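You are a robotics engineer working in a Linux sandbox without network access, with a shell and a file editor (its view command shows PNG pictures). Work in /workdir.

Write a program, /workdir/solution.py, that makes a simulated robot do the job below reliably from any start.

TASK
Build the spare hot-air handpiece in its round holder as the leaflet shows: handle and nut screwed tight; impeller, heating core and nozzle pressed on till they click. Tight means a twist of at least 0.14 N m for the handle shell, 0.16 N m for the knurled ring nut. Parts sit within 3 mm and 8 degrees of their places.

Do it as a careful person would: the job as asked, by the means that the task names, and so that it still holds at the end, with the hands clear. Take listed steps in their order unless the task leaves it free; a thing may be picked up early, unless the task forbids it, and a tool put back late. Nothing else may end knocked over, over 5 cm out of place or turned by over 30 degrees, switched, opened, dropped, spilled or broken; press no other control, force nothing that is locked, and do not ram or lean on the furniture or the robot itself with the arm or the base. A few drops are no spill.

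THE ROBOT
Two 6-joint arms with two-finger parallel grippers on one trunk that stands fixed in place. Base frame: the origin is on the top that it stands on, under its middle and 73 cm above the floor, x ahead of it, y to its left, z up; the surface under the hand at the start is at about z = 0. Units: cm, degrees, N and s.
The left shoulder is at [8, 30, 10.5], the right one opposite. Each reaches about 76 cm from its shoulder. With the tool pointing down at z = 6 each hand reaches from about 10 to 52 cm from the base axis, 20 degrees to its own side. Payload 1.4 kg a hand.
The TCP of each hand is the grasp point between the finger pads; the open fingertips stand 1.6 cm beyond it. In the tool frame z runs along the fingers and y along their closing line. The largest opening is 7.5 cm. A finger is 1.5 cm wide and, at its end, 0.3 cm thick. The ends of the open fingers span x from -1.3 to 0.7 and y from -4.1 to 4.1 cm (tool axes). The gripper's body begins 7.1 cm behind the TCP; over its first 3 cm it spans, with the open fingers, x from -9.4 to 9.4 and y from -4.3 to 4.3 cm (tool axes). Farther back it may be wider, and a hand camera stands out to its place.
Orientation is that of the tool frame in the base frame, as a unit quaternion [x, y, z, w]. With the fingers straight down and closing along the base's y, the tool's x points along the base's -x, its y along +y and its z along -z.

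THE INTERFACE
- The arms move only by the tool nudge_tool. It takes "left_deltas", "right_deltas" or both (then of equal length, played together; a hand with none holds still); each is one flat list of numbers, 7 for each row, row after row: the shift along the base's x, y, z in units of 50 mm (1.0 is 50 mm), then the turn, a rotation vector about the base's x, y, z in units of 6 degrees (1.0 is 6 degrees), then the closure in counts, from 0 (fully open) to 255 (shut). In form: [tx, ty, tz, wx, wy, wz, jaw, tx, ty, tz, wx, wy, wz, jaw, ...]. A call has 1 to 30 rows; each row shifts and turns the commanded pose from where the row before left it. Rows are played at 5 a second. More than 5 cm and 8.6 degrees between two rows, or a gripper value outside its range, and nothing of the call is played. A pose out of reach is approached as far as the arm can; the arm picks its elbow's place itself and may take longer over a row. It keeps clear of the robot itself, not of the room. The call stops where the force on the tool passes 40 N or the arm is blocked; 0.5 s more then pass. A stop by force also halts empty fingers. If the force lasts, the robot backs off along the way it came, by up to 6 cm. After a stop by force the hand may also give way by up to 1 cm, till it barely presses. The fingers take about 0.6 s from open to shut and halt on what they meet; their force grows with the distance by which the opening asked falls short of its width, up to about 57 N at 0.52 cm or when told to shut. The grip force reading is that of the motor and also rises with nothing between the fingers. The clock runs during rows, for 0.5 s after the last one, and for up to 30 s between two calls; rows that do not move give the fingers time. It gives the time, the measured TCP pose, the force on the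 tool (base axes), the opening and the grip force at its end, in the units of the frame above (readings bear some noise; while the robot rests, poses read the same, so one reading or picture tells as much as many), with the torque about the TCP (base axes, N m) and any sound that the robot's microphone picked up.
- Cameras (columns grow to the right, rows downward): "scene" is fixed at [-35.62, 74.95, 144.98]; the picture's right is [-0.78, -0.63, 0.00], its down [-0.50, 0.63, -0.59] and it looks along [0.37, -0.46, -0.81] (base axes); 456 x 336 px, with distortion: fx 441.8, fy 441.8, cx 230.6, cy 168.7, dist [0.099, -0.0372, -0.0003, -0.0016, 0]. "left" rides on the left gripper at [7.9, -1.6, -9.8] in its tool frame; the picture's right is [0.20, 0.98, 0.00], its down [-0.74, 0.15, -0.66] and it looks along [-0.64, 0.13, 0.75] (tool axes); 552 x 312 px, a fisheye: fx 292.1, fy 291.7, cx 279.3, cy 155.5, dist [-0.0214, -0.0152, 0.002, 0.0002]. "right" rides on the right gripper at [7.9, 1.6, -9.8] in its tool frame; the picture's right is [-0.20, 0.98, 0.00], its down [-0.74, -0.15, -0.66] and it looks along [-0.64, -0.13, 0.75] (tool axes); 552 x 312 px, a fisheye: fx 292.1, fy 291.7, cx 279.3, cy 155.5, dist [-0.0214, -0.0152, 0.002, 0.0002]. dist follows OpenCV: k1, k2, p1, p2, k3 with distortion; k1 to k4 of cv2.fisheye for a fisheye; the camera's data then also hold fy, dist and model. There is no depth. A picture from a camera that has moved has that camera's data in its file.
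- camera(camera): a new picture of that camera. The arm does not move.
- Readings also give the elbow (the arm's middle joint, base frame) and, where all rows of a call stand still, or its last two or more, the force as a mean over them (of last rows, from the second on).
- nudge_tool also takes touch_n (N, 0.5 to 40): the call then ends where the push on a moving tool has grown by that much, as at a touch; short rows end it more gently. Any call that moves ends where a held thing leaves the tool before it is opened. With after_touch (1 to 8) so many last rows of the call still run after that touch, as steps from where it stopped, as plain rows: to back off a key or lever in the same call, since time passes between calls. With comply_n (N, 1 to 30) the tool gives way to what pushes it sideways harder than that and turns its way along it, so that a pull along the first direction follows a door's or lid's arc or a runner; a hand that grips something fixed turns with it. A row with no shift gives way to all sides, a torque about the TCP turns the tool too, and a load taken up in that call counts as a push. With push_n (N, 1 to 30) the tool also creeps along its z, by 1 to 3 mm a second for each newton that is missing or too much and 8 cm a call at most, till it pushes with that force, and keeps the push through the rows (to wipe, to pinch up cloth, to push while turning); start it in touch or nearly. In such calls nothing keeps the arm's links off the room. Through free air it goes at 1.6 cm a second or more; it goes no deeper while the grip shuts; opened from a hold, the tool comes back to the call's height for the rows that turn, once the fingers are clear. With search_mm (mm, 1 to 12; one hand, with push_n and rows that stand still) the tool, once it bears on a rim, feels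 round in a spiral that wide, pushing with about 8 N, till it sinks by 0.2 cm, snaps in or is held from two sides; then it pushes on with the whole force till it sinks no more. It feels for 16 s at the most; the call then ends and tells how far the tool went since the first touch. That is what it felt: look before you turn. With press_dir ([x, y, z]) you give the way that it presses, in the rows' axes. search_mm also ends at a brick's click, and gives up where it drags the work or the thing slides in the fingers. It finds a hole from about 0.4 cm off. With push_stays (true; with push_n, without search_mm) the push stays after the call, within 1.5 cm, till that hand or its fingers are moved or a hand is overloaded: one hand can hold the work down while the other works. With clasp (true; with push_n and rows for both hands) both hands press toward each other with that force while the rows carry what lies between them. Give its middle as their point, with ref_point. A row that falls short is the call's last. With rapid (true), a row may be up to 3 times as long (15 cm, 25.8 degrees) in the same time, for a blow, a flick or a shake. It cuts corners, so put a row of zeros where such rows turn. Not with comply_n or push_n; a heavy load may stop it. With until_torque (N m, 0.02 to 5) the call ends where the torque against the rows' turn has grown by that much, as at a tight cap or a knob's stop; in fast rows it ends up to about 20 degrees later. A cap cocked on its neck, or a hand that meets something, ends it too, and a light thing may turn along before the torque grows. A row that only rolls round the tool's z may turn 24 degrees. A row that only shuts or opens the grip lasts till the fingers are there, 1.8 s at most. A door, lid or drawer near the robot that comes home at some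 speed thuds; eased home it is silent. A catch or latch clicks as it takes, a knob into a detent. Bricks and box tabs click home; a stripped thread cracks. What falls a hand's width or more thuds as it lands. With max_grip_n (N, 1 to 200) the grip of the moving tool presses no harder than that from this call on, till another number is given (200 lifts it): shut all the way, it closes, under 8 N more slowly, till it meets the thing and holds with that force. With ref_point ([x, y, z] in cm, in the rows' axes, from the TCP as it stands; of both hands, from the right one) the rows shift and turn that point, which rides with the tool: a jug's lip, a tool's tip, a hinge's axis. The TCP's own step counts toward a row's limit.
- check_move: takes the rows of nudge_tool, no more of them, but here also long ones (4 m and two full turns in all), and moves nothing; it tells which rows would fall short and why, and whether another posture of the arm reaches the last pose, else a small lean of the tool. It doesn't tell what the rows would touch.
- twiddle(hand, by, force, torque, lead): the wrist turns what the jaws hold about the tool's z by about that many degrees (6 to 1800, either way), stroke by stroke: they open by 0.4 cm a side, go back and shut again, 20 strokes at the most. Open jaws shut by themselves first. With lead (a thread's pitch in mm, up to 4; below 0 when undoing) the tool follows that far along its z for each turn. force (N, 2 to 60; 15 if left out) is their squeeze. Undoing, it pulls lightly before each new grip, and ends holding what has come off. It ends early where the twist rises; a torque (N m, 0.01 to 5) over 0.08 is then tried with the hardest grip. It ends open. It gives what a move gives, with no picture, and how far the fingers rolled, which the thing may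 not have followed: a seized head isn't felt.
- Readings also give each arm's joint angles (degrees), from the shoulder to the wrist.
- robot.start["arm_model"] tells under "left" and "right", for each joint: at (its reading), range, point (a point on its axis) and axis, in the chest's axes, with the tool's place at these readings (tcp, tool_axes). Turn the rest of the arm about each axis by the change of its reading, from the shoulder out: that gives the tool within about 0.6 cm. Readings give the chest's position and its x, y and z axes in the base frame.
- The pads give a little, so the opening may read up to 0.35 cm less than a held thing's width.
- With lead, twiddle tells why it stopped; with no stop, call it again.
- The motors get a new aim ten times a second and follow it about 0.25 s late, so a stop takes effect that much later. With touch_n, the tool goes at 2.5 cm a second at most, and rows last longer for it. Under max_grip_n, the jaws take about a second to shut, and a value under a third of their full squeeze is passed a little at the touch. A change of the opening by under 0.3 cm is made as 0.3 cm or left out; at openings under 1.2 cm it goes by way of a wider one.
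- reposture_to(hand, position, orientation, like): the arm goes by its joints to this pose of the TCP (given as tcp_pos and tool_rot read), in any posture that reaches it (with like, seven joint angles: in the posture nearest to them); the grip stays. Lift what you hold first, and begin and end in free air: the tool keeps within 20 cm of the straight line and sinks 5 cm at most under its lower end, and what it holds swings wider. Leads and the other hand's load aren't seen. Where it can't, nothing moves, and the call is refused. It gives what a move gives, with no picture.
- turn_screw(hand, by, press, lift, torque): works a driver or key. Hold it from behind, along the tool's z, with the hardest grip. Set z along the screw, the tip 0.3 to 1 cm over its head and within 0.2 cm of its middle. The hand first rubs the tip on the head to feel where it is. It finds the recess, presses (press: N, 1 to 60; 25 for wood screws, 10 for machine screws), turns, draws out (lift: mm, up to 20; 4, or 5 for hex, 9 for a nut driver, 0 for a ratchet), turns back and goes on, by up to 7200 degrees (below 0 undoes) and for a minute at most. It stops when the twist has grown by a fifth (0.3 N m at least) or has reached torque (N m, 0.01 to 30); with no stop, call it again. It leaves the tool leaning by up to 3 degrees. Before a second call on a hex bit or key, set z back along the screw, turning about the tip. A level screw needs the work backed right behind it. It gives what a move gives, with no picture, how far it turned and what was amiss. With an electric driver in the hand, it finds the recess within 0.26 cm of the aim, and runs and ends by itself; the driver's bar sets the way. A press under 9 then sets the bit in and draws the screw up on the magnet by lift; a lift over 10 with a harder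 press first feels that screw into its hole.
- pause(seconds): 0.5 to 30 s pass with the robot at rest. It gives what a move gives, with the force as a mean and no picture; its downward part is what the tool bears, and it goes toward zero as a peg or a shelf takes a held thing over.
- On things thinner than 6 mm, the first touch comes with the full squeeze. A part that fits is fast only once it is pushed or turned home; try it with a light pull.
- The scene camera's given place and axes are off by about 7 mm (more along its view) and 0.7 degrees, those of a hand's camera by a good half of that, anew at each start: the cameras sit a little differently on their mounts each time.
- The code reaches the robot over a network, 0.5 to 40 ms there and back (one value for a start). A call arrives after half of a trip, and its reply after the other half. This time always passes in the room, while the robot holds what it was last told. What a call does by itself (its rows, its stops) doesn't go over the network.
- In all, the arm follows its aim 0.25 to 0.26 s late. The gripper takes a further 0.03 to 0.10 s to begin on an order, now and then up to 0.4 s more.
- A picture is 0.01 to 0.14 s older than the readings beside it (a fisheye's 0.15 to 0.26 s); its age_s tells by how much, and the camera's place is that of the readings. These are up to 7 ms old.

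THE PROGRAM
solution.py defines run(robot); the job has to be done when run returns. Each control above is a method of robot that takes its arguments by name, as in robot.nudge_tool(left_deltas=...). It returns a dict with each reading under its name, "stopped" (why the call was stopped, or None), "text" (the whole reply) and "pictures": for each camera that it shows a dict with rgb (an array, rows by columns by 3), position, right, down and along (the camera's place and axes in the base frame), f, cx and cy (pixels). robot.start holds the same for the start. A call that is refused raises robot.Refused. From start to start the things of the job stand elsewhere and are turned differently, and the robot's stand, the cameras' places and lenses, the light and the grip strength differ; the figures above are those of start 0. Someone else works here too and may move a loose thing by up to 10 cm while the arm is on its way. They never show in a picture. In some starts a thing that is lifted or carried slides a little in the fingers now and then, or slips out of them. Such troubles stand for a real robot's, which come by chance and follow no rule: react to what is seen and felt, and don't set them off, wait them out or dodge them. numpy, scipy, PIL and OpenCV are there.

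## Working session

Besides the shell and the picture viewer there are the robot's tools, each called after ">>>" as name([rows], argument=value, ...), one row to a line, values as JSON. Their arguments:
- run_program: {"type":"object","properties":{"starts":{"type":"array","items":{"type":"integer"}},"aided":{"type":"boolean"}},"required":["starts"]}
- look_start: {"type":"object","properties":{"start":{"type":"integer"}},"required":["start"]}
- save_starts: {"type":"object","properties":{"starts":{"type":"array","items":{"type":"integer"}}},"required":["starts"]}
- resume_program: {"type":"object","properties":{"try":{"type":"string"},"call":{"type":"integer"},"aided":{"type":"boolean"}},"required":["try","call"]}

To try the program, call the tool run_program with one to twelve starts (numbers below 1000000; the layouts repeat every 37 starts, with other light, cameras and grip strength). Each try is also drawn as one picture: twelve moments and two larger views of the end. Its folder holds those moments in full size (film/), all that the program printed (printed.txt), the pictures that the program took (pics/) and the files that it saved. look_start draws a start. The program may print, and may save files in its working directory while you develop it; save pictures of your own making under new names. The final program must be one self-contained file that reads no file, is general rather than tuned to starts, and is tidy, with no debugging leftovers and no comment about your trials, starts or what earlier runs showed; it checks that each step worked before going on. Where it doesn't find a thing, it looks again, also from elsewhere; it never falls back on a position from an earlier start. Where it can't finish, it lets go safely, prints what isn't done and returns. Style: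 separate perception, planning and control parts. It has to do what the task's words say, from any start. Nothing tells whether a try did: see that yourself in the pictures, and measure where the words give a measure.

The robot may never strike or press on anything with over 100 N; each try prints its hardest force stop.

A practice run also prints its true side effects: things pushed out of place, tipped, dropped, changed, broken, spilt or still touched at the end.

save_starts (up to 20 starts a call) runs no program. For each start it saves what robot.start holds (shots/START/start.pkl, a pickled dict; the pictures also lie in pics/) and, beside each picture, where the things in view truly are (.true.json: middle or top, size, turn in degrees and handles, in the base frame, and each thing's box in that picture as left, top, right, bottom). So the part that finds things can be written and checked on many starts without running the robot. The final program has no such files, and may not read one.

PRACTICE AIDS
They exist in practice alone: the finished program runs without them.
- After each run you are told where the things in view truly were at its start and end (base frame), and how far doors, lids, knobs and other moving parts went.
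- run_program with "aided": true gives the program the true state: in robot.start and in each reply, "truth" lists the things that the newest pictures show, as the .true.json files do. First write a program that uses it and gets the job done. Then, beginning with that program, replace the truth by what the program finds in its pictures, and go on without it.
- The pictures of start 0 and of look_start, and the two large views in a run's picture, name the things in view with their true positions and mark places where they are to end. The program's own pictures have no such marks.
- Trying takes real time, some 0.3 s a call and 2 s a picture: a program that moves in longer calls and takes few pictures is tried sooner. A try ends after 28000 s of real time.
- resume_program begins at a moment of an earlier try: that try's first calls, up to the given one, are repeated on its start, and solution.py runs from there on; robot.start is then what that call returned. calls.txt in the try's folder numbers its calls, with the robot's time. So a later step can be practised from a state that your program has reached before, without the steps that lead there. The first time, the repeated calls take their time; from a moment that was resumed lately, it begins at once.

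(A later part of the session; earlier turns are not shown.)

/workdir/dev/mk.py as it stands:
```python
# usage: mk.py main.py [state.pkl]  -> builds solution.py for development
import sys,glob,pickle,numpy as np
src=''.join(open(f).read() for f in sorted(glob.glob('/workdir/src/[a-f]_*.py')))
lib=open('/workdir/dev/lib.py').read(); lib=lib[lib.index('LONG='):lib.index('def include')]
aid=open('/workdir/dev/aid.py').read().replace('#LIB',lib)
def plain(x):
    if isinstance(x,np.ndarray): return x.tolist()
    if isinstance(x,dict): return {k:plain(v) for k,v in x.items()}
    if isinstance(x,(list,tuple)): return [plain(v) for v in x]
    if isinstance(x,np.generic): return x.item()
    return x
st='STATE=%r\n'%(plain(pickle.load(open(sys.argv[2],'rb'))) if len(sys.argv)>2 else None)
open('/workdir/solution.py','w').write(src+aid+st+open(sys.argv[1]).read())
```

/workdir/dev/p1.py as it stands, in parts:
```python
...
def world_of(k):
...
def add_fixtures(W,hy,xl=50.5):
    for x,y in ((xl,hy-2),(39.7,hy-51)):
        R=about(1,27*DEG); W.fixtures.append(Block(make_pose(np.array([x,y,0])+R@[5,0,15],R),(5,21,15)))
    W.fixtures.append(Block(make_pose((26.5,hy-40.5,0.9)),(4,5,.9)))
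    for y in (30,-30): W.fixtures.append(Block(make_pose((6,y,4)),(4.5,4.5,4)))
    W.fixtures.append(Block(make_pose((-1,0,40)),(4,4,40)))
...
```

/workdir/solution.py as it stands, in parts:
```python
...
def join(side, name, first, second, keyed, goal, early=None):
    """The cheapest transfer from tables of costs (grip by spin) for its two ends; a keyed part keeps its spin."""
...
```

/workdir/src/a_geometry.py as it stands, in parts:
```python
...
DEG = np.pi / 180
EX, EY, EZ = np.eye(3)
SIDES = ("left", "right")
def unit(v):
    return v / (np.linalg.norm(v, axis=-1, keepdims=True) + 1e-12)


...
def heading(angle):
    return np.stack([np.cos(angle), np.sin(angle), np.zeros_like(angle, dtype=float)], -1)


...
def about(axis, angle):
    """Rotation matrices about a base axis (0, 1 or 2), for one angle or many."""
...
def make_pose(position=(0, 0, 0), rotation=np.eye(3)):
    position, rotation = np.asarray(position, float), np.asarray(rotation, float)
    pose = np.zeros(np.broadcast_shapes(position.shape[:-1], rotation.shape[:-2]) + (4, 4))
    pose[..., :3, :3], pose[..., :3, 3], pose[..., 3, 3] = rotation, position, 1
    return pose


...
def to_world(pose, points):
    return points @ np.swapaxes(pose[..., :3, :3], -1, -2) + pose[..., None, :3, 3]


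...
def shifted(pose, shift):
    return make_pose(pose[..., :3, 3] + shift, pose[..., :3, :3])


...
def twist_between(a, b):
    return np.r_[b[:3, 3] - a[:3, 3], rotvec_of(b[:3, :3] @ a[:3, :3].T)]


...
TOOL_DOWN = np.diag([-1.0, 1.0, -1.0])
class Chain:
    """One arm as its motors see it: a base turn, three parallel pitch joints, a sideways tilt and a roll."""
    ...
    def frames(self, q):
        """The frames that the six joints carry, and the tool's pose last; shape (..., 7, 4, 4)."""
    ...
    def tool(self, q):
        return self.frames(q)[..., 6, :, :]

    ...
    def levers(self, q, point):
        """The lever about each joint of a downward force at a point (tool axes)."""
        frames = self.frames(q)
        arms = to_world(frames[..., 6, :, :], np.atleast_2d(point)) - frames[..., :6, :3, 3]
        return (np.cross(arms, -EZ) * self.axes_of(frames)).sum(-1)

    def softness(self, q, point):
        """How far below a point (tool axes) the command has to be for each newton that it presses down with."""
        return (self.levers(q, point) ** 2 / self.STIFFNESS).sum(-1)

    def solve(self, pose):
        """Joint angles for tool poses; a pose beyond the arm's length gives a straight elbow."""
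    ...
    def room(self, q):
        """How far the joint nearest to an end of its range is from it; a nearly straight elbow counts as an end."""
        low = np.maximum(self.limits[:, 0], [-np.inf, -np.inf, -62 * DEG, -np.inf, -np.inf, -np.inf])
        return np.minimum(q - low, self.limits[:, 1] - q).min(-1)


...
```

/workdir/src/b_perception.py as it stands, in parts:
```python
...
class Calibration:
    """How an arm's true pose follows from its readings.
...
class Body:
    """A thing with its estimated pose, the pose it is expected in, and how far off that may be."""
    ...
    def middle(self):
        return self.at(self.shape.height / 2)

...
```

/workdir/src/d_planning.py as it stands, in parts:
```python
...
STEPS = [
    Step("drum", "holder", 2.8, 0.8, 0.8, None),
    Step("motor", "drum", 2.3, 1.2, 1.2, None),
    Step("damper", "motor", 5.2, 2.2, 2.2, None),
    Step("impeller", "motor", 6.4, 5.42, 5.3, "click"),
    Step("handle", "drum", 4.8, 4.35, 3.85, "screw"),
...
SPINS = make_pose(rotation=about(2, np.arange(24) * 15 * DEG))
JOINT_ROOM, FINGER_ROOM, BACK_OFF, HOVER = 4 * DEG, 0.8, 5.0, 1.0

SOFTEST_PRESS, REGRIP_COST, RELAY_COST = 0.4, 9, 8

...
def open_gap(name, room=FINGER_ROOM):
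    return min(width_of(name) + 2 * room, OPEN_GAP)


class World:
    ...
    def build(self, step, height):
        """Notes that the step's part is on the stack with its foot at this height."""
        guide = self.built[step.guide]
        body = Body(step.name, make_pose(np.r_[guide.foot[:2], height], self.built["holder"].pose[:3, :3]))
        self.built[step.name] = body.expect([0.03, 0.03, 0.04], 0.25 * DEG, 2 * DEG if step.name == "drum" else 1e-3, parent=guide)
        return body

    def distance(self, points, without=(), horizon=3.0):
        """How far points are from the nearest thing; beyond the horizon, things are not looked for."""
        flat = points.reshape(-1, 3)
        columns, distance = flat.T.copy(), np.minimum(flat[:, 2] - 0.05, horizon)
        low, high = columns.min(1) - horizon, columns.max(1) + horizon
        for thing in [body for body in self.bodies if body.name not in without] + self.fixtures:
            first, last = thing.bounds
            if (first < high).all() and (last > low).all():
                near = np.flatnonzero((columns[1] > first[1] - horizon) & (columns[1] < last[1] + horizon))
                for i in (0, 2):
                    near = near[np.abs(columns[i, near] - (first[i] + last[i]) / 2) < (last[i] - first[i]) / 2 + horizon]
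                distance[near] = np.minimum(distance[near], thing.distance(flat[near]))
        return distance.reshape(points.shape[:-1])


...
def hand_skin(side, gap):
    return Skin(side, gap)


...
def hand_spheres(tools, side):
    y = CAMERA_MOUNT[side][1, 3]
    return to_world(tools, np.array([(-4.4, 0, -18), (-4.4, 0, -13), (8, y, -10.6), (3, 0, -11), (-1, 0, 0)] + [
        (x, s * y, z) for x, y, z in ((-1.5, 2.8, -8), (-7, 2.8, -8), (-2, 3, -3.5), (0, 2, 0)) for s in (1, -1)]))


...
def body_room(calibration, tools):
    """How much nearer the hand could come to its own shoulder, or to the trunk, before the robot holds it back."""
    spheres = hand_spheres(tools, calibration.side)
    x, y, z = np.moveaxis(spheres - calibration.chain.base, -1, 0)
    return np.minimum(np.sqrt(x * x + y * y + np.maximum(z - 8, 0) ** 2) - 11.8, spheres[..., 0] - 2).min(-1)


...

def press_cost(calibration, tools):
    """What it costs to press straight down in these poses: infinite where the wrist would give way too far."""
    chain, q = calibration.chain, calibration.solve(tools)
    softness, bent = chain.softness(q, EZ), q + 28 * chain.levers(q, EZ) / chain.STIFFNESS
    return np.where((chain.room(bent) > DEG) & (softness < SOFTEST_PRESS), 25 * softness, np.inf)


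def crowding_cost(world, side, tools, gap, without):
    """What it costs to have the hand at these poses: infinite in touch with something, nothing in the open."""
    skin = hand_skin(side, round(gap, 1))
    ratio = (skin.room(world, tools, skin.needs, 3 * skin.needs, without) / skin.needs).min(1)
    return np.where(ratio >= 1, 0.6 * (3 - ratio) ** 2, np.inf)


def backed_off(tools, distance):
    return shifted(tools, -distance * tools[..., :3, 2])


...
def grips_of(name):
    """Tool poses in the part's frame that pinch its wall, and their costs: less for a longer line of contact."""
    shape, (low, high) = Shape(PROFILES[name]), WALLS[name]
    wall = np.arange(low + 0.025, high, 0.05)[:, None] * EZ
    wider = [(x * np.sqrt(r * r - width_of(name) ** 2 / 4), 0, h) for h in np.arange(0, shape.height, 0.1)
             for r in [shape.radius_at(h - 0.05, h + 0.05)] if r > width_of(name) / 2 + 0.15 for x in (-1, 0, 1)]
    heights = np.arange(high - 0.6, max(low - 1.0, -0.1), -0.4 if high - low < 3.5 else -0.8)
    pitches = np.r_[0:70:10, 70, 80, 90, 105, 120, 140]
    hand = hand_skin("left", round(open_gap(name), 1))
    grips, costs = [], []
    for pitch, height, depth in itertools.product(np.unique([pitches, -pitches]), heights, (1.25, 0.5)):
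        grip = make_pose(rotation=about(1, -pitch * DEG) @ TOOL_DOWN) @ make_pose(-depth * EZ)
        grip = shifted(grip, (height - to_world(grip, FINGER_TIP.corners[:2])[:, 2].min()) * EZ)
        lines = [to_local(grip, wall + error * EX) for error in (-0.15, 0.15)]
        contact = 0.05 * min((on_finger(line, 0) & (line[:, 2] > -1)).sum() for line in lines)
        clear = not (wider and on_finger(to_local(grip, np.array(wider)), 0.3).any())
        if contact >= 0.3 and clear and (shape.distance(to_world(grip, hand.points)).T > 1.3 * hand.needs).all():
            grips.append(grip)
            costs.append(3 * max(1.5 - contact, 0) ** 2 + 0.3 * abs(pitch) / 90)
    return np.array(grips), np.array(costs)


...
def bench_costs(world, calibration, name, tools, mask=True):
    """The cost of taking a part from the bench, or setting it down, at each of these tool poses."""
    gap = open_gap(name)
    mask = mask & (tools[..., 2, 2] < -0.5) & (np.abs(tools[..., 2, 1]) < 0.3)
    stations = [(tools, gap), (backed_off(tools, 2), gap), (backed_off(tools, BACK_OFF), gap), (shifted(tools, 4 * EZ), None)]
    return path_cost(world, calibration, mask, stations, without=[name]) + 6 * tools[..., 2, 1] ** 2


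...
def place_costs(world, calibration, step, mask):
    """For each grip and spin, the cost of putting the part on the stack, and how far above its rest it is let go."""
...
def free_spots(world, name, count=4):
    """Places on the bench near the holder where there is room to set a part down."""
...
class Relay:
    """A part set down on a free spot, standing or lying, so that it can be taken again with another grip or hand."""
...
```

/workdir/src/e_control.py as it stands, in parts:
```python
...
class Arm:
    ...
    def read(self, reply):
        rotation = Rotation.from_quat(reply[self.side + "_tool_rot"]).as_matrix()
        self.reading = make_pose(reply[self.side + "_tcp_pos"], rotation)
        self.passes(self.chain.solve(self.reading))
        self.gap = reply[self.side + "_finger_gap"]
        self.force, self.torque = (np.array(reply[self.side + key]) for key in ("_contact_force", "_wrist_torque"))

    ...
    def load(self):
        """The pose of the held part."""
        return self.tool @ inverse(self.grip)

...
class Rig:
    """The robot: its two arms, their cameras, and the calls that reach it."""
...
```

```bash
cd /workdir; export OMP_NUM_THREADS=1 OPENBLAS_NUM_THREADS=1; cat > dev/p2.py <<'EOF'
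exec(open('/workdir/dev/p1.py').read().split('if __name__')[0])
st,W,T,hy=world_of(int(sys.argv[1])); name=sys.argv[2]
W.built['holder']=Body('holder',make_pose((33,hy,0),about(2,np.pi))); add_fixtures(W,hy)
cal={s:Calibration(Chain(st['arm_model'][s],np.array([0,0,10.5])),s) for s in SIDES}
for step in STEPS:
    if step.name==name: break
    W.loose.pop(step.name,0); W.build(step,step.seat)
G,gc=grips_of(name); z=G[:,:3,2]; P=np.round(np.degrees(np.arctan2(-z[:,0],-z[:,2])))
def show(t,c): print('%-22s'%t,' '.join('%4.0f'%(c.min(1)+gc)[P==p].min() for p in np.unique(P)))
print(' '*22,' '.join('%4.0f'%p for p in np.unique(P))); show('grip',np.zeros((len(G),1)))
for s in SIDES:
    show('pick '+s,bench_costs(W,cal[s],name,W.loose[name].pose@SPINS@G[:,None])); show('place '+s,place_costs(W,cal[s],step,np.ones((len(G),24),bool))[0])
for sp in free_spots(W,name)[:2]:
    for ly in (0,1):
        r=Relay(W,cal,name,sp,ly)
        for m in ('take','put')[ly:]: show('%s %d %s'%(sp[:2],ly,m),np.minimum(*r.costs[m].values()))
EOF
python3 dev/p2.py 1 nozzle; python3 dev/p2.py 0 insulator
```

```text
                       -140 -120 -105  -90  -80  -70  -60  -50  -40  -30  -20  -10   -0   10   20   30   40   50   60   70   80   90  105  120  140
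grip                      1    0    0    0    0    0    1    1    1    1    0    0    0    0    0    0    0    0    0    0    0    0    0    0    1
pick left               inf    2    2    1    2  inf  inf  inf  inf  inf  inf  inf  inf  inf  inf  inf  inf  inf  inf  inf    2    1    1    1  inf
place left              inf  inf  inf  inf  inf  inf  inf  inf  inf  inf  inf  inf  inf  inf  inf  inf  inf  inf  inf  inf  inf  inf  inf  inf  inf
pick right              inf    3    0    1  inf  inf  inf  inf  inf  inf  inf  inf  inf  inf  inf  inf  inf  inf  inf  inf  inf  inf  inf  inf  inf
place right             inf  inf  inf  inf  inf  inf  inf  inf  inf  inf  inf  inf  inf  inf  inf  inf  inf  inf  inf  inf  inf  inf  inf  inf  inf
[18. -4.] 0 take        inf  inf  inf  inf  inf  inf  inf  inf    3    2    2    1    1    1    2    2    3  inf  inf  inf  inf  inf  inf  inf  inf
[18. -4.] 0 put         inf  inf  inf  inf    5    0    1    2    3    2    2    1    1    1    2    2    3    3    2    2  inf  inf  inf  inf  inf
[18. -4.] 1 put           1    0    1    1    1  inf  inf  inf  inf  inf  inf  inf  inf  inf  inf  inf  inf  inf  inf    2    0    1    0    0    1
[ 28. -12.] 0 take      inf  inf  inf  inf  inf  inf  inf  inf    3    2    2    1    1    1    2    2    3  inf  inf  inf  inf  inf  inf  inf  inf
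[ 28. -12.] 0 put       inf  inf  inf  inf    5    0    1    2    3    2    2    1    1    1    2    2    3    3    2    2  inf  inf  inf  inf  inf
[ 28. -12.] 1 put         1    0    1    1    1  inf  inf  inf  inf  inf  inf  inf  inf  inf  inf  inf  inf  inf  inf    2    0    1    0    0    1
                       -140 -120 -105  -90  -80  -70  -60  -30  -20  -10   -0   10   20   30   40   50   60   70   80   90  105  120  140
grip                      2    2    2    3    3    4    5    4    3    3    2    3    3    3    3    3    2    2    2    2    2    2    2
pick left               inf  inf  inf  inf  inf  inf  inf  inf  inf    6    7    6    6    7    7  inf  inf  inf  inf  inf  inf  inf  inf
place left              inf  inf   13    3    4    4    6  inf  inf  inf  inf  inf  inf  inf  inf  inf  inf  inf  inf  inf  inf  inf  inf
pick right              inf  inf  inf  inf  inf  inf  inf  inf  inf    5    5    5    5    5    6  inf  inf  inf  inf  inf  inf  inf  inf
place right             inf  inf  inf    4    4    4    6    6  inf  inf  inf  inf  inf  inf  inf    5    6    7  inf  inf  inf  inf  inf
[24.  8.] 0 take        inf  inf  inf  inf  inf  inf  inf  inf  inf    5    5    5    5    5    6  inf  inf  inf  inf  inf  inf  inf  inf
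[24.  8.] 0 put         inf  inf  inf  inf  inf  inf  inf  inf  inf    5    5    5    5    5    6  inf  inf  inf  inf  inf  inf  inf  inf
[24.  8.] 1 put         inf    2    2    3    3    4    5  inf  inf  inf  inf  inf  inf  inf  inf    3    2    2    2    2    2    2  inf
[16. -4.] 0 take        inf  inf  inf  inf  inf  inf  inf  inf  inf    5    5    5    6    6    6  inf  inf  inf  inf  inf  inf  inf  inf
[16. -4.] 0 put         inf  inf  inf  inf  inf  inf  inf  inf  inf    5    5    5    6    6    6  inf  inf  inf  inf  inf  inf  inf  inf
[16. -4.] 1 put         inf    2    2    3    3    4    5  inf  inf  inf  inf  inf  inf  inf  inf    3    2    2    2    2    2    3  inf
```

```bash
cd /workdir; export OMP_NUM_THREADS=1 OPENBLAS_NUM_THREADS=1; cat > dev/p3.py <<'EOF'
exec(open('/workdir/dev/p1.py').read().split('if __name__')[0])
st,W,T,hy=world_of(1)
cal={s:Calibration(Chain(st['arm_model'][s],np.array([0,0,10.5])),s) for s in SIDES}
G,gc=grips_of('nozzle'); z=G[:,:3,2]; P=np.round(np.degrees(np.arctan2(-z[:,0],-z[:,2])))
c=cal['left']
for hy in (0,4,14,24,34):
  for p in (-50,-40,-30,-20,20,30,40,50,60):
    g=G[P==p][gc[P==p].argmin()]
    tools=make_pose((33,hy,23.2),about(2,np.arange(72)*5*DEG))@g
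    q=c.solve(tools); q2=c.solve(shifted(tools,1.5*EZ)); so=c.chain.softness(q,EZ); bent=q+22*c.chain.levers(q,EZ)/c.chain.STIFFNESS
    r=np.minimum(np.minimum(c.chain.room(q2),c.chain.room(q)),c.chain.room(bent)); i=r.argmax()
    if r[i]>-8*DEG: print(hy,p,'room %.0f %.0f bent %.0f soft %.2f'%(c.chain.room(q[i])/DEG,c.chain.room(q2[i])/DEG,c.chain.room(bent[i])/DEG,so[i]),(q[i]/DEG).round(),(bent[i]/DEG).round(),c.chain.levers(q[i],EZ).round())
EOF
python3 dev/p3.py
```

```text
0 -50 room 47 43 bent 26 soft 0.67 [-47.  -6.   4. -49.  -2.  -2.] [-47.   0.  10. -28.  -2.  -2.] [ 0. 38. 41. 17.  0.  0.]
0 -40 room 31 27 bent 14 soft 0.52 [-48.   4. -12. -33.  -2.  -2.] [-48.  10.  -6. -16.  -1.  -2.] [ 0. 38. 36. 13.  0.  0.]
0 -30 room 14 9 bent 2 soft 0.39 [-48.  16. -31. -16.  -1.  -2.] [-48.  22. -26.  -4.  -1.  -2.] [ 0. 38. 31.  9.  0.  0.]
0 30 room -1 -1 bent -2 soft 0.47 [ -64.   12.  -17.  -10.   27. -119.] [ -64.   18.  -12.   -0.   13. -119.] [  0.  37.  31.   8. -11.   0.]
0 40 room 6 6 bent 5 soft 0.51 [ -68.   12.  -11.  -15.   38. -112.] [ -68.   17.   -6.   -7.   21. -112.] [  0.  36.  31.   6. -14.   0.]
0 50 room 12 12 bent 11 soft 0.53 [-25.  13.  -6. -19. -49. 106.] [-25.  18.  -1. -13. -29. 105.] [ 0. 35. 30.  5. 16. -0.]
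0 60 room 14 14 bent 14 soft 0.56 [ -73.   12.    1.  -26.   60. -104.] [ -73.   18.    6.  -21.   38. -104.] [  0.  35.  29.   4. -17.   0.]
4 -50 room 46 42 bent 25 soft 0.64 [-43. -12.   9. -48.  -1.  -1.] [-43.  -6.  15. -27.  -1.  -1.] [ 0. 35. 41. 17.  0.  0.]
4 -40 room 31 27 bent 15 soft 0.49 [-44.  -2.  -6. -33.  -1.  -1.] [-44.   3.   0. -17.  -1.  -1.] [ 0. 35. 36. 13.  0.  0.]
4 -30 room 16 11 bent 4 soft 0.36 [-44.   9. -22. -18.  -1.  -1.] [-44.  14. -17.  -6.  -1.  -1.] [ 0. 35. 31.  9.  0.  0.]
4 30 room 1 1 bent -1 soft 0.44 [ -62.    7.  -11.   -9.   28. -117.] [ -62.   12.   -6.   -1.   13. -117.] [  0.  34.  31.   7. -11.   0.]
4 40 room 6 6 bent 6 soft 0.48 [-22.   4.  -2. -16. -38. 112.] [-22.  10.   2.  -8. -21. 112.] [ 0. 33. 31.  6. 14. -0.]
4 50 room 14 13 bent 12 soft 0.50 [-19.   6.   1. -19. -50. 104.] [-19.  12.   6. -14. -30. 104.] [ 0. 32. 29.  4. 16. -0.]
4 60 room 19 16 bent 17 soft 0.52 [-71.   9.   5. -21.  60. -98.] [-71.  14.  10. -19.  38. -98.] [  0.  31.  27.   2. -17.   0.]
14 -50 room 42 38 bent 21 soft 0.59 [-31. -24.  17. -44.   1.   1.] [-31. -20.  23. -23.   1.   1.] [ 0. 29. 40. 17. -0. -0.]
14 -40 room 29 25 bent 12 soft 0.44 [-31. -15.   5. -31.   1.   1.] [-31. -10.  11. -14.   0.   1.] [ 0. 29. 36. 13. -0. -0.]
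14 -30 room 16 12 bent 5 soft 0.31 [-31.  -5.  -8. -18.   0.   1.] [-31.  -0.  -3.  -7.   0.   1.] [ 0. 29. 32.  9. -0. -0.]
14 -20 room 3 -1 bent -3 soft 0.22 [-31.   7. -22.  -5.   0.   1.] [-31.  11. -18.   1.   0.   1.] [ 0. 30. 27.  5. -0. -0.]
14 20 room -8 -8 bent -8 soft 0.34 [ -46.   -5.   -4.   -4.   17. -126.] [ -46.   -0.    1.    6.    6. -126.] [ 0. 28. 31.  7. -8.  0.]
14 30 room 0 0 bent -1 soft 0.39 [-10.  -8.   4. -10. -27. 118.] [-10.  -4.   9.  -1. -13. 118.] [ 0. 27. 31.  7. 11. -0.]
14 40 room 10 8 bent 5 soft 0.42 [ -4.  -8.   9. -14. -39. 108.] [ -4.  -4.  14.  -7. -21. 108.] [ 0. 26. 30.  5. 14. -0.]
14 50 room 12 12 bent 12 soft 0.46 [ -1. -10.  17. -20. -49. 106.] [ -1.  -6.  22. -14. -29. 106.] [ 0. 25. 30.  5. 16. -0.]
14 60 room 15 15 bent 15 soft 0.48 [ -63.   -9.   23.  -26.   60. -103.] [ -63.   -6.   28.  -21.   38. -103.] [  0.  25.  29.   4. -17.   0.]
24 -50 room 38 35 bent 17 soft 0.55 [-11. -32.  21. -40.  -3.  -3.] [-11. -28.  27. -19.  -3.  -3.] [ 0. 26. 39. 17.  0.  0.]
24 -40 room 26 23 bent 10 soft 0.41 [-12. -22.  10. -28.  -2.  -3.] [-12. -18.  15. -12.  -2.  -3.] [ 0. 26. 36. 13.  0.  0.]
24 -30 room 15 11 bent 3 soft 0.28 [-12. -12.  -1. -17.  -2.  -3.] [-12.  -8.   3.  -5.  -1.  -3.] [ 0. 26. 31.  9.  0.  0.]
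24 -20 room 3 -1 bent -2 soft 0.19 [-12.  -2. -13.  -5.  -1.  -2.] [-12.   2.  -9.   0.  -1.  -2.] [ 0. 26. 27.  5.  0.  0.]
24 30 room 2 2 bent -3 soft 0.36 [ 12. -16.  10.  -7. -28. 116.] [ 12. -12.  15.   1. -13. 116.] [ 0. 23. 31.  7. 11. -0.]
24 40 room 5 5 bent 3 soft 0.41 [ 17. -19.  18. -14. -38. 113.] [ 17. -16.  23.  -5. -21. 113.] [ 0. 22. 31.  6. 14. -0.]
24 50 room 13 10 bent 9 soft 0.42 [ 22. -17.  22. -15. -50. 102.] [ 22. -13.  27. -11. -30. 102.] [ 0. 21. 28.  3. 16. -0.]
24 60 room 18 15 bent 15 soft 0.45 [ 25. -17.  29. -20. -60.  99.] [ 25. -14.  34. -17. -38.  99.] [ 0. 20. 28.  3. 17. -0.]
34 -50 room 37 34 bent 16 soft 0.55 [  7. -32.  21. -39.   2.   2.] [  7. -28.  27. -18.   2.   2.] [ 0. 25. 39. 17. -0. -0.]
34 -40 room 26 23 bent 9 soft 0.41 [  8. -23.  10. -28.   1.   2.] [  8. -19.  16. -11.   1.   2.] [ 0. 25. 36. 13. -0. -0.]
34 -30 room 15 11 bent 3 soft 0.28 [  8. -13.  -1. -17.   1.   2.] [ 8. -9.  4. -5.  1.  2.] [ 0. 25. 31.  9. -0. -0.]
34 -20 room 3 -1 bent -2 soft 0.19 [  8.  -3. -13.  -5.   1.   2.] [ 8.  1. -8.  0.  1.  2.] [ 0. 26. 27.  5. -0. -0.]
34 30 room 1 1 bent -3 soft 0.36 [ -16.  -17.   11.   -7.   27. -117.] [ -16.  -13.   16.    1.   13. -117.] [  0.  23.  31.   7. -11.   0.]
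34 40 room 4 4 bent 3 soft 0.41 [ -22.  -20.   19.  -14.   38. -114.] [ -22.  -17.   24.   -5.   21. -113.] [  0.  22.  31.   7. -14.   0.]
34 50 room 10 10 bent 10 soft 0.43 [ 43. -21.  25. -18. -49. 108.] [ 43. -18.  30. -12. -29. 108.] [ 0. 20. 30.  5. 16. -0.]
34 60 room 18 15 bent 15 soft 0.45 [ -30.  -19.   30.  -21.   60. -100.] [ -30.  -16.   35.  -17.   38. -100.] [  0.  19.  28.   3. -17.   0.]
```

```bash
cd /workdir; export OMP_NUM_THREADS=1 OPENBLAS_NUM_THREADS=1; python3 - <<'EOF'
s=open('src/d_planning.py').read()
s=s.replace("np.minimum(flat[:, 2] - 0.05, horizon)","np.minimum(flat[:, 2], horizon)")
s=s.replace("itertools.product(np.unique([pitches, -pitches]), heights, (1.25, 0.5))","itertools.product(np.unique([pitches, -pitches]), heights, depths)")
s=s.replace("    pitches = np.r_[0:70:10, 70, 80, 90, 105, 120, 140]\n","    pitches, depths = np.r_[0:91:10, 105, 120, 140], np.linspace(0.5, 1.25, 2 if high - low > 1.3 else 4)\n")
s=s.replace("SOFTEST_PRESS, REGRIP_COST, RELAY_COST = 0.4, 9, 8","SOFTEST_PRESS, REGRIP_COST, RELAY_COST = 0.56, 9, 8")
s=s.replace("q + 28 * chain.levers","q + 26 * chain.levers").replace("25 * softness, np.inf)","15 * softness, np.inf)")
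open('src/d_planning.py','w').write(s)
EOF
(timeout 550 python3 dev/p1.py 0 1 2 3 4 5 6 7 8 9 > /tmp/o1 2>&1 & timeout 550 python3 dev/p1.py 10 11 12 13 14 15 16 17 18 19 > /tmp/o2 2>&1; wait); cat /tmp/o1 /tmp/o2
```

```text
0 hy -6 t6 dru 2r+20e0.3|mot 3r+10e0.6|dam 5l+20e1.5|imp 7l+20|[4]|han 3r-60|[3 n9]|sle 1r+40|tri 3l+30|cor 10r+90|[5]|mic 3l+60|bar 0l+60|ins 7r+30|nut 0r+40|[4 n8]|gua 1r+40|noz 15r+80|[7]
1 hy 4 t6 dru 2l+10e0.3|mot 3l+10e0.6|dam 5l+10e1.5|imp 6l+20|[4]|han 1r+90|[3 n9]|sle 1l+40|tri 3l+30|cor 10l+80|[5]|mic 1l+50|bar 0l+60|ins 7l+30|nut 0l+40|[4 n8]|gua 1l+40|noz 23l-120>116 14l+80|[7]
2 hy 24 t5 dru 2l-0e0.3|mot 3l+10e0.6|dam 5l-0e1.5|imp 3l-0|[2]|han 3l+70|[3 n9]|sle 1l+40|tri 4l+20|cor 11l+80|[4]|bar 3l+40|ins 9l+30|nut 1l+40|[4 n7]|gua 2l+30|noz 18l+80|[6]
3 hy 14 t7 dru 2l-0e0.3|mot 3l+10e0.6|dam 5l+10e1.5|imp 4l+10|[3]|han NONE[18. 39.]|[3 n9]|sle 1l+40|tri 4r+40|cor 11l+90|[4]|mic 1l+40|bar 0l+60|ins 6l+30|nut 2l+40|[4 n9]|gua 2l+30|noz 21l-70>30 9l+40|[6]
4 hy 34 t6 dru 2l-0e0.3|mot 3l+10e0.6|dam 5l-0e1.5|imp 4l+10|[2]|han 0l+20|[3 n9]|sle 1l+40|tri 6l-30e0.3|cor 14l+80|[4]|mic 9r+30>0 1l+50|bar 1l+50|ins 7l+30|nut 1l+40|[4 n8]|gua 2l+30|noz 29r-105>116 21r-70>30 9l+40|[6]
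5 hy 4 t7 dru 12l+20>0 2l-0e0.3|mot 3l+10e0.6|dam 5l+10e1.5|imp 5l+10|[4]|han 1l+80|[3 n9]|sle 1l+40|tri 3r+30|cor 12l+90|[5]|mic 0r+50|bar 0l+60|ins 6l+30|nut 0l+40|[4 n8]|gua 1r+40|noz 23r+120>116 14l+80|[7]
6 hy 4 t6 dru 2l-0e0.3|mot 3l+10e0.6|dam 5r+20e1.5|imp 5l+10|[4]|han 1l+80|[3 n9]|sle 1r+40|tri 3l+30|cor 13l-70|[5]|mic 1r+50|bar 0l+60|ins 6l+30|nut 3l+40|[4 n8]|gua 1r+40|noz 24l-90>116 14l+80|[7]
7 hy 24 t7 dru 4l+30e0.6|mot 3l+10e0.6|dam 5l-0e1.5|imp 4l+10|[2]|han 2l-60|[3 n9]|sle 1l+20|tri 4l+30|cor 20l-105>93 8l+60|[4]|mic 10r+50>0 1l+50|bar 2l+40|ins 6l+30|nut 1l+40|[4 n7]|gua 1l+40|noz 23l+105>116 13l+80|[6]
8 hy 24 t5 dru 3l-10e0.3|mot 7l-20e0.3|dam 5l-0e1.5|imp 4l+10|[2]|han 3l-60|[3 n9]|sle 1l+40|tri 5l+20|cor 10l+80|[4]|mic 2l+40|bar 1l+40|ins 7l+30|nut 3l+30|[4 n7]|gua 1l+40|noz 22r+120>116 14l+80|[6]
9 hy 4 t6 dru 2l+10e0.3|mot 3l+10e0.6|dam 5l+10e1.5|imp 5l+10|[4]|han 3r-60|[3 n9]|sle 1r+40|tri 3l+30|cor 12r+90|[5]|mic 0r+50|bar 0l+60|ins 6l+30|nut 0r+40|[4 n8]|gua 1l+40|noz 25l+120>116 14l+80|[7]
10 hy -6 t8 dru 2l+10e0.3|mot 3r+10e0.6|dam 5r+20e1.5|imp 7l+20|[4]|han 2l+70|[3 n9]|sle 1r+40|tri 3l+30|cor NONE[40. -3.]|[5]|mic 1r+50|bar 0r+60|ins 6r+30|nut 1r+40|[4 n8]|gua 1l+40|noz 22r+105>116 13r+80|[7]
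11 hy 4 t7 dru 2l-0e0.3|mot 3l+10e0.6|dam 5l+10e1.5|imp 5l+10|[4]|han 12r+140>98 0l+80|[3 n9]|sle 1r+40|tri 3l+30|cor 10r+70|[5]|mic 0l+50|bar 0l+60|ins 7l+30|nut 0r+40|[4 n8]|gua 1l+40|noz 23r+140>116 14l+80|[7]
12 hy 4 t8 dru 2l-0e0.3|mot 3r+30e0.6|dam 5l+10e1.5|imp 5l+10|[4]|han 1r+90|[3 n9]|sle 1r+40|tri 3l+30|cor NONE[ 16. -32.]|[5]|mic 1l+50|bar 0l+60|ins 6l+30|nut 1r+40|[4 n8]|gua 1r+40|noz 23r+120>116 14l+80|[7]
13 hy 4 t5 dru 2l-0e0.3|mot 3r+30e0.6|dam 5l+10e1.5|imp 5l+10|[4]|han 4r+90|[3 n9]|sle 1l+40|tri 3l+30|cor 12l+90|[5]|mic 1l+50|bar 0l+60|ins 6l+30|nut 0l+40|[4 n8]|gua 1l+40|noz 22r-70>30 10l+40|[7]
14 hy -6 t6 dru 2r+10e0.3|mot 3r+30e0.6|dam 5r+10e1.5|imp 7l+20|[4]|han 1l+90|[3 n9]|sle 1l+40|tri 3l+30|cor 11l+90|[5]|mic 1r+50|bar 1r+50|ins 6r+30|nut 0l+40|[4 n8]|gua 2l+40|noz 21r-70>30 9r+40|[7]
15 hy 14 t7 dru 2l-0e0.3|mot 3l+10e0.6|dam 6r+40e1.5|imp 4l+10|[3]|han 5l+80|[3 n9]|sle 1l+20|tri 3l+30|cor NONE[42. 12.]|[4]|mic 0r+50|bar 0l+60|ins 6l+30|nut 1l+40|[4 n9]|gua 2l+30|noz 29l-105>116 20l-70>30 9l+40|[6]
16 hy -11 t7 dru 2r-0e0.3|mot 3r+10e0.6|dam 5r+10e1.5|imp 5r+20|[3]|han 0l+90|[3 n9]|sle 1r+40|tri 3r+30|cor 9l+90|[5]|mic 0l+50|bar 0r+60|ins 21l-30>0 6r+30|nut 1r+40|[4 n8]|gua 4r+40|noz 22r+120>116 13r+80|[6]
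17 hy 4 t6 dru 2l-0e0.3|mot 3l+10e0.6|dam 5r+20e1.5|imp 5l+10|[4]|han 3r+90|[3 n9]|sle 1l+40|tri 3r+30|cor 11r+105|[5]|mic 0r+50|bar 0l+60|ins 6l+30|nut 0l+40|[4 n8]|gua 1r+40|noz 21r-70>30 10l+40|[7]
18 hy -6 t6 dru 4l-10e0.6|mot 3r+10e0.6|dam 5r+10e1.5|imp 5r+10|[4]|han 1l+90|[3 n9]|sle 1r+40|tri 3l+30|cor 11l+105|[5]|mic 0l+50|bar 0l+60|ins 7l+40|nut 0r+40|[4 n8]|gua 1r+30|noz NONE[ 15. -33.]|[7]
19 hy 14 t6 dru 2l-0e0.3|mot 3l+10e0.6|dam 8l-20e1.5|imp 4l+10|[3]|han 8l+90|[3 n9]|sle 1l+30|tri 3l+30|cor 11r+90|[4]|mic 0l+50|bar 0r+60|ins 20l-0>0 7l+30|nut 0l+40|[4 n9]|gua 1l+40|noz 20l-70>30 9l+40|[6]
```

```bash
cd /workdir; export OMP_NUM_THREADS=1 OPENBLAS_NUM_THREADS=1; python3 - <<'EOF'
s=open('src/d_planning.py').read()
a=s.index('def press_cost('); b=s.index('def crowding_cost(')
s=s[:a]+'''def press_cost(calibration, tools):
    """What it costs to press straight down in these poses: infinite where the wrist would give way too far."""
    chain, q = calibration.chain, calibration.solve(tools)
    levers = chain.levers(q, EZ)
    at_wrist = np.linalg.norm(levers[..., 3:], axis=-1)
    possible = (chain.room(q + 26 * levers / chain.STIFFNESS) > DEG) & (at_wrist < LONGEST_LEVER)
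    return np.where(possible, 15 * chain.softness(q, EZ), np.inf)


'''+s[b:]
s=s.replace("SOFTEST_PRESS, REGRIP_COST, RELAY_COST = 0.56, 9, 8","LONGEST_LEVER, REGRIP_COST, RELAY_COST = 14, 9, 8")
open('src/d_planning.py','w').write(s)
EOF
cat > dev/p4.py <<'EOF'
exec(open('/workdir/dev/p1.py').read().split('if __name__')[0])
for k,name in ((3,'handle'),(10,'core'),(12,'core'),(15,'core'),(18,'nozzle')):
    st,W,T,hy=world_of(k)
    W.built['holder']=Body('holder',make_pose((33,hy,0),about(2,np.pi))); add_fixtures(W,hy)
    cal={s:Calibration(Chain(st['arm_model'][s],np.array([0,0,10.5])),s) for s in SIDES}
    for step in STEPS:
        if step.name==name: break
        W.loose.pop(step.name,0); W.build(step,step.seat)
    G,gc=grips_of(name); b=W.loose[name]; tools=b.pose@SPINS@G[:,None]
    print(k,name,b.middle,b.axis,'hy',hy,[(n,o.middle[:2].round()) for n,o in W.loose.items() if np.linalg.norm(o.middle-b.middle)<12 and o is not b])
    m=(tools[...,2,2]<-0.5)&(np.abs(tools[...,2,1])<0.3)
    for s in SIDES:
        t=tools[m]; q=cal[s].solve(t); r=cal[s].chain.room(q); br=body_room(cal[s],t); cr=crowding_cost(W,s,t,open_gap(name),[name]); r2=cal[s].chain.room(cal[s].solve(backed_off(t,5)))
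        ok=np.isfinite(cr); print('  ',s,len(t),'free',ok.sum(),'reach',(r>JOINT_ROOM).sum(),'both',(ok&(r>JOINT_ROOM)).sum(),'backoff',(ok&(r>JOINT_ROOM)&(r2>JOINT_ROOM)).sum(),'best body',br[ok&(r>JOINT_ROOM)].max(initial=-99).round(1),'best room',(r[ok].max(initial=-9)/DEG).round(),(q[ok][r[ok].argmax()]/DEG).round() if ok.any() else '')
EOF
python3 dev/p4.py
```

```text
3 handle [17.8 38.9  2.3] [-0.87 -0.46 -0.14] hy 14.0 [('trim', array([16., 28.]))]
   left 726 free 141 reach 307 both 48 backoff 48 best body -2.0 best room 32.0 [ 52. -20.  52. -34. -17. -25.]
   right 726 free 143 reach 3 both 0 backoff 0 best body -99.0 best room -14.0 [ 85.  77. -76.   8. -15. -59.]
10 core [40.2 -2.8  0.9] [-0.47 -0.88 -0.07] hy -6.0 []
   left 492 free 1 reach 167 both 1 backoff 0 best body 31.6 best room 15.0 [-40.  48. -30. -17.   4. 102.]
   right 492 free 0 reach 194 both 0 backoff 0 best body -99.0 best room -516.0 
12 core [ 16.5 -31.9   0.9] [-1.   -0.03 -0.07] hy 4.0 []
   left 492 free 16 reach 0 both 0 backoff 0 best body -99.0 best room -14.0 [-73.  79. -76.   4. -25.  73.]
   right 492 free 16 reach 223 both 10 backoff 10 best body -3.7 best room 28.0 [ -5. -12.  53. -30.  -1.   7.]
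15 core [41.8 12.2  0.9] [-0.69  0.72 -0.07] hy 14.0 []
   left 492 free 0 reach 201 both 0 backoff 0 best body -99.0 best room -516.0 
   right 492 free 9 reach 82 both 0 backoff 0 best body -99.0 best room -14.0 [ 51.  73. -76.   5. -14. -97.]
18 nozzle [ 15.1 -32.9   1.1] [ 0.03  0.91 -0.42] hy -6.0 []
   left 243 free 45 reach 31 both 1 backoff 1 best body 11.5 best room 6.0 [-75.  66. -56. -53. -26.  -8.]
   right 243 free 43 reach 184 both 38 backoff 33 best body -3.0 best room 26.0 [-68.  -6.  54. -28.  19. -11.]
```

```bash
cd /workdir; cat > dev/m3.py <<'EOF'
def run(robot):
    rig=Rig(robot); rng=np.random.default_rng(1); out=[]
    for side in SIDES:
        arm=rig.arms[side]; ch=arm.chain; n=0; cal=arm.calibration
        while n<900:
            p=ch.base+rng.uniform(7,22)*heading(rng.uniform(-1.7,1.7))+rng.uniform(1,6)*EZ
            R=about(2,rng.uniform(-4,4))@about(1,rng.uniform(0,0.8))@about(2,rng.uniform(-4,4))@TOOL_DOWN
            T=make_pose(p,R); q=ch.solve(T)
            if ch.room(q)<3*DEG or np.abs(ch.tool(q)-T).max()>1e-3 or abs(q[4])>78*DEG or not -5.5<body_room(cal,T)<1.5: continue
            out_dir=unit((ch.frames(q)[4,:3,3]-ch.base)*(1,1,0)); q0=ch.solve(shifted(T,9*out_dir+4*EZ))
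            if ch.room(q0)<3*DEG: continue
            n+=1
            P=ch.tool(np.vstack([np.linspace(arm.motors,q0,5),np.linspace(q0,q,4)[1:]])); tw=[twist_between(a,b) for a,b in zip(P,P[1:])]
            jaw=int(rng.choice([0,150]))
            rows=[float(x) for t in tw for x in (*t[:3]/5,*t[3:]/(6*DEG),jaw)]
            try: r=robot.check_move(**{side+'_deltas':rows})['text']
            except robot.Refused as e: r='REFUSED '+str(e)
            out.append((side,q,r,jaw))
    pickle.dump(out,open('cm.pkl','wb'))
EOF
python3 dev/mk.py dev/m3.py
```

```text
(no output)
```

>>> run_program(starts=[1], aided=true)

```text
start 1: the program ran to its end; ended at 11 s after 1800 calls; force stops 0; side effects: none; picture: runs/024_start1/film.png
truly, at the start (base frame, cm): blower drum middle [22.8, -4.5, 2.0], turned -167.0 degrees; blower motor middle [20.3, 18.9, 2.6], turned 133.0 degrees; yellow damper ring middle [35.9, 35.8, 1.4], turned -161.0 degrees; blue grip sleeve middle [39.1, 26.5, 2.5], turned 19.0 degrees; red trim ring middle [46.1, 10.6, 0.6], turned -169.0 degrees; mica sleeve middle [28.7, 11.5, 2.5], turned 84.0 degrees; steel barrel middle [34.4, -15.0, 3.7], turned -25.0 degrees; orange insulating ring middle [34.9, -7.2, 0.4], turned -152.0 degrees; perforated heat guard middle [12.8, -12.2, 1.6], turned 102.0 degrees; white impeller middle [40.9, -7.0, 0.7], turned -80.0 degrees; handle shell middle [20.6, 8.2, 2.3], turned -29.0 degrees; ceramic heating core middle [40.9, 13.0, 0.9], turned 89.0 degrees; knurled ring nut middle [42.1, -16.1, 1.4], turned 54.0 degrees; brass nozzle middle [20.9, -18.0, 1.1], turned 23.0 degrees; scrap tray middle [26.5, -36.5, 0.9], turned -90.0 degrees; leaflet middle [49.4, -47.0, 13.3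], turned -90.0 degrees
truly, at the end (base frame, cm): blower drum middle [22.8, -4.5, 2.0], turned -167.0 degrees; blower motor middle [20.3, 18.9, 2.6], turned 133.0 degrees; yellow damper ring middle [35.9, 35.8, 1.4], turned -161.0 degrees; blue grip sleeve middle [39.1, 26.5, 2.5], turned 19.0 degrees; red trim ring middle [46.1, 10.6, 0.6], turned -169.0 degrees; mica sleeve middle [28.7, 11.5, 2.5], turned 84.0 degrees; steel barrel middle [34.4, -15.0, 3.7], turned -25.0 degrees; orange insulating ring middle [34.9, -7.2, 0.4], turned -152.0 degrees; perforated heat guard middle [12.8, -12.2, 1.6], turned 102.0 degrees; white impeller middle [40.9, -7.0, 0.7], turned -80.0 degrees; handle shell middle [20.6, 8.2, 2.3], turned -29.0 degrees; ceramic heating core middle [40.9, 13.0, 0.9], turned 89.0 degrees; knurled ring nut middle [42.1, -16.1, 1.4], turned 54.0 degrees; brass nozzle middle [20.9, -18.0, 1.1], turned 23.0 degrees; scrap tray middle [26.5, -36.5, 0.9], turned -90.0 degrees; leaflet middle [49.4, -47.0, 13.3], turned -90.0 degrees
```

```bash
cd /workdir; export OMP_NUM_THREADS=1; cat > dev/sc1.py <<'EOF'
exec(open('/workdir/dev/lib.py').read())
import re
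o=pickle.load(open('runs/024_start1/cm.pkl','rb')); st=pickle.load(open('shots/1/start.pkl','rb'))
ch={s:Chain(st['arm_model'][s],np.array([0,0,10.5])) for s in SIDES}
D=[]
for s,q,r,jaw in o:
    if r.startswith('every'): bad=0
    elif 'body' in r and re.search(r'row ([\d, ]+) \(',r).group(1).strip() in('7','6, 7'): bad=1
    else: continue
    fr=ch[s].frames(q); D.append((s,fr,bad,q,jaw))
bad=np.array([d[2] for d in D])==1; print(len(D),bad.sum())
def seg(P,a,b):
    t=np.clip((P-a)@(b-a)/((b-a)@(b-a)),0,1); return np.linalg.norm(P-a-t[...,None]*(b-a),axis=-1)
H=np.array([(hand_spheres(fr[6],s)-ch[s].base)*(1,1 if s=='left' else -1,1) for s,fr,b,q,j in D])
jaw=np.array([d[4] for d in D]); print([bad[jaw==j].mean() for j in (0,150)])
U=np.array([seg(hand_spheres(fr[6],s),fr[1,:3,3],fr[2,:3,3]) for s,fr,b,q,j in D])
for z0 in (4,8,11):
    d=np.hypot(np.hypot(H[...,0],H[...,1]),np.maximum(H[...,2]-z0,0))
    print(z0,'ok min',np.sort(d[~bad],0)[2].round(1))
    r=np.sort(d[~bad],0)[2]; m=(d-r).min(1)
    print('  bad margin pct',np.percentile(m[bad],[50,80,90,95,99]),'ok pct',np.percentile(m[~bad],[5,20,50]))
print('upper',np.sort(U[~bad],0)[2].round(1))
pickle.dump((D,H,U,bad),open('/tmp/sc.pkl','wb'))
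d=np.hypot(np.hypot(H[...,0],H[...,1]),np.maximum(H[...,2]-8,0)); r=np.sort(d[~bad],0)[2]; m=(d-r)
for i in np.flatnonzero(bad&(m.min(1)>1.5))[:22]: k=m[i].argmin(); print(k,m[i,k].round(1),H[i,k],U[i].argmin(),U[i].min().round(1),(D[i][3]/DEG).round(),D[i][0])
EOF
python3 dev/sc1.py
```

```text
1666 864
[np.float64(0.5168269230769231), np.float64(0.5203836930455635)]
4 ok min [15.2 13.7  8.3 10.1 10.2 10.6 10.  10.1 10.3  9.7 10.   9.1  8.7]
  bad margin pct [0.06 1.72 2.63 3.17 4.21] ok pct [0.46 1.9  3.54]
8 ok min [12.3 11.6  7.7  8.4 10.1  9.4  9.4 10.  10.2  9.7  9.8  9.1  8.5]
  bad margin pct [-0.56  0.76  1.59  2.18  3.42] ok pct [0.35 1.43 2.87]
11 ok min [10.1 10.3  7.1  7.7 10.1  9.1  9.1 10.  10.2  9.7  9.8  9.1  8.5]
  bad margin pct [-0.85  0.5   1.27  1.95  3.3 ] ok pct [0.25 1.34 2.75]
upper [9.1 8.8 5.7 6.4 9.8 7.6 7.6 8.6 9.  8.8 8.2 9.  8.4]
9 2.3 [-2.58 11.71  4.27] 5 10.0 [118. -20.  60. -39. -14.  52.] left
11 2.1 [  2.16 -10.93   4.21] 3 9.7 [-77. -26.  53. -29.   2.  37.] left
2 2.2 [-1.32  9.79  5.48] 2 9.4 [ 92. -23.  62. -60. -37. -35.] left
9 1.8 [ 0.19 11.5   6.54] 5 9.5 [ 93. -25.  56. -31.  -0.  62.] left
10 3.3 [ 3.08 12.75  7.37] 10 11.6 [ 62.  -6.  46. -24.  14. -54.] left
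2 1.6 [ 3.28  4.74 15.27] 2 4.6 [ 20.  -6.  52. -28.  31.  -9.] left
8 1.7 [ 4.29 10.57 11.21] 8 9.5 [  79.  -27.   57.  -30.   -1. -102.] left
10 2.2 [  2.36 -11.8    8.91] 10 10.2 [-81. -24.  50. -25.  -1. -59.] left
8 1.8 [ 8.27  8.29 10.4 ] 8 10.1 [  79.  -32.   66.  -41.  -37. -108.] left
9 9.0 [  3.79 -18.33   3.28] 3 16.7 [-63.   4.  45. -41. -26.  40.] left
2 1.5 [-1.41  7.04 13.79] 2 5.6 [107.  -8.  47. -31. -31. -21.] left
2 2.2 [-3.33  6.69 14.44] 2 6.6 [ 84. -18.  49. -32.   1. -25.] left
10 2.6 [ 2.24 12.27  6.03] 10 11.4 [ 79.   2.  44. -19. -11. -96.] left
2 1.8 [ 7.06 -4.03 12.94] 2 6.6 [-17. -15.  48. -39.  -4.  -1.] left
12 1.9 [ 0.12 10.4   3.62] 2 7.2 [ 63.   7.  44. -21.  17. -20.] left
10 1.7 [11.42 -1.17  4.68] 2 4.9 [-22.  -4.  52. -27.  24. -13.] left
2 2.7 [ -2.66 -10.06   8.39] 2 9.1 [-68. -26.  64. -67. -25.  12.] left
11 2.6 [6.08 9.96 3.75] 3 9.0 [ 73. -28.  55. -32.  -9.  27.] left
9 2.8 [ 3.45 12.03  5.14] 5 10.7 [ 90. -17.  56. -36. -14.  58.] left
12 3.1 [  4.49 -10.75   4.43] 2 5.4 [-84.  -2.  43. -20.  20.   7.] left
9 2.4 [  4.02 -11.39   8.85] 9 10.2 [-69. -29.  52. -27.   6.  75.] left
8 2.4 [  1.89 -12.49   6.63] 8 11.3 [-79. -34.  69. -53.  11. -98.] left
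```

```bash
cd /workdir; export OMP_NUM_THREADS=1; cat > dev/sc3.py <<'EOF'
exec(open('/workdir/dev/lib.py').read())
D,H,U,bad=pickle.load(open('/tmp/sc.pkl','rb'))
def seg(P,a,b):
    t=np.clip((P-a)@(b-a)/((b-a)@(b-a)),0,1); return np.linalg.norm(P-a-t[...,None]*(b-a),axis=-1)
def rep(name,m):
    ok=np.sort(m[~bad]); b=np.sort(m[bad]); print(name,'ok pct',np.percentile(ok,[1,5,20,50]),'bad pct',np.percentile(b,[50,80,90,95,99]))
for gap in (7.5,3.0):
    sk={s:hand_skin(s,gap) for s in SIDES}; n=min(len(k.middles) for k in sk.values())
    S=np.array([(to_world(fr[6],sk[s].points[:n,::2].reshape(-1,3))-(6,30 if s=='left' else -30,0))*(1,1 if s=='left' else -1,1) for s,fr,b,q,j in D]).astype('f4')
    up=np.array([seg(to_world(fr[6],sk[s].points[:n,::2].reshape(-1,3)),fr[1,:3,3],fr[2,:3,3]).min() for s,fr,b,q,j in D])
    res=[]
    for hx,hy,top in itertools.product((0,2,4),(0,2,4,6),(0,3,6,9)):
        d=np.linalg.norm(np.maximum(np.abs(S)-np.array((hx,hy,top),'f4'),0),axis=2).min(1)
        for r in np.arange(1,11,.25):
            for u in np.arange(2,7,.25):
                p=(d<r)|(up<u); res.append(((~p&bad).sum()+(p&~bad).sum(),hx,hy,top,r,u,(~p&bad).sum()))
    print(gap); print(np.array(sorted(res)[:5],float))
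    _,hx,hy,top,r,u,_=sorted(res)[0]; rep('m',np.minimum(np.linalg.norm(np.maximum(np.abs(S)-(hx,hy,top),0),axis=2).min(1)-r,up-u))
EOF
python3 dev/sc3.py
```

```text
7.5
[[126.     0.     6.     3.     5.25   4.25  48.  ]
 [127.     0.     6.     3.     5.     4.5   41.  ]
 [127.     0.     6.     3.     5.25   4.5   27.  ]
 [128.     0.     6.     3.     5.     4.25  64.  ]
 [130.     0.     6.     3.     4.75   4.5   53.  ]]
m ok pct [-1.15 -0.39  0.43  1.51] bad pct [-1.84 -0.68 -0.26  0.03  0.49]
3.0
[[224.     0.     6.     0.     7.75   4.25 109.  ]
 [226.     0.     6.     0.     7.5    4.25 123.  ]
 [227.     0.     6.     0.     7.25   4.25 139.  ]
 [228.     0.     6.     0.     8.     4.25  97.  ]
 [229.     0.     6.     0.     7.75   4.   121.  ]]
m ok pct [-1.9  -0.99  0.32  1.65] bad pct [-1.72 -0.52  0.21  0.78  1.8 ]
```

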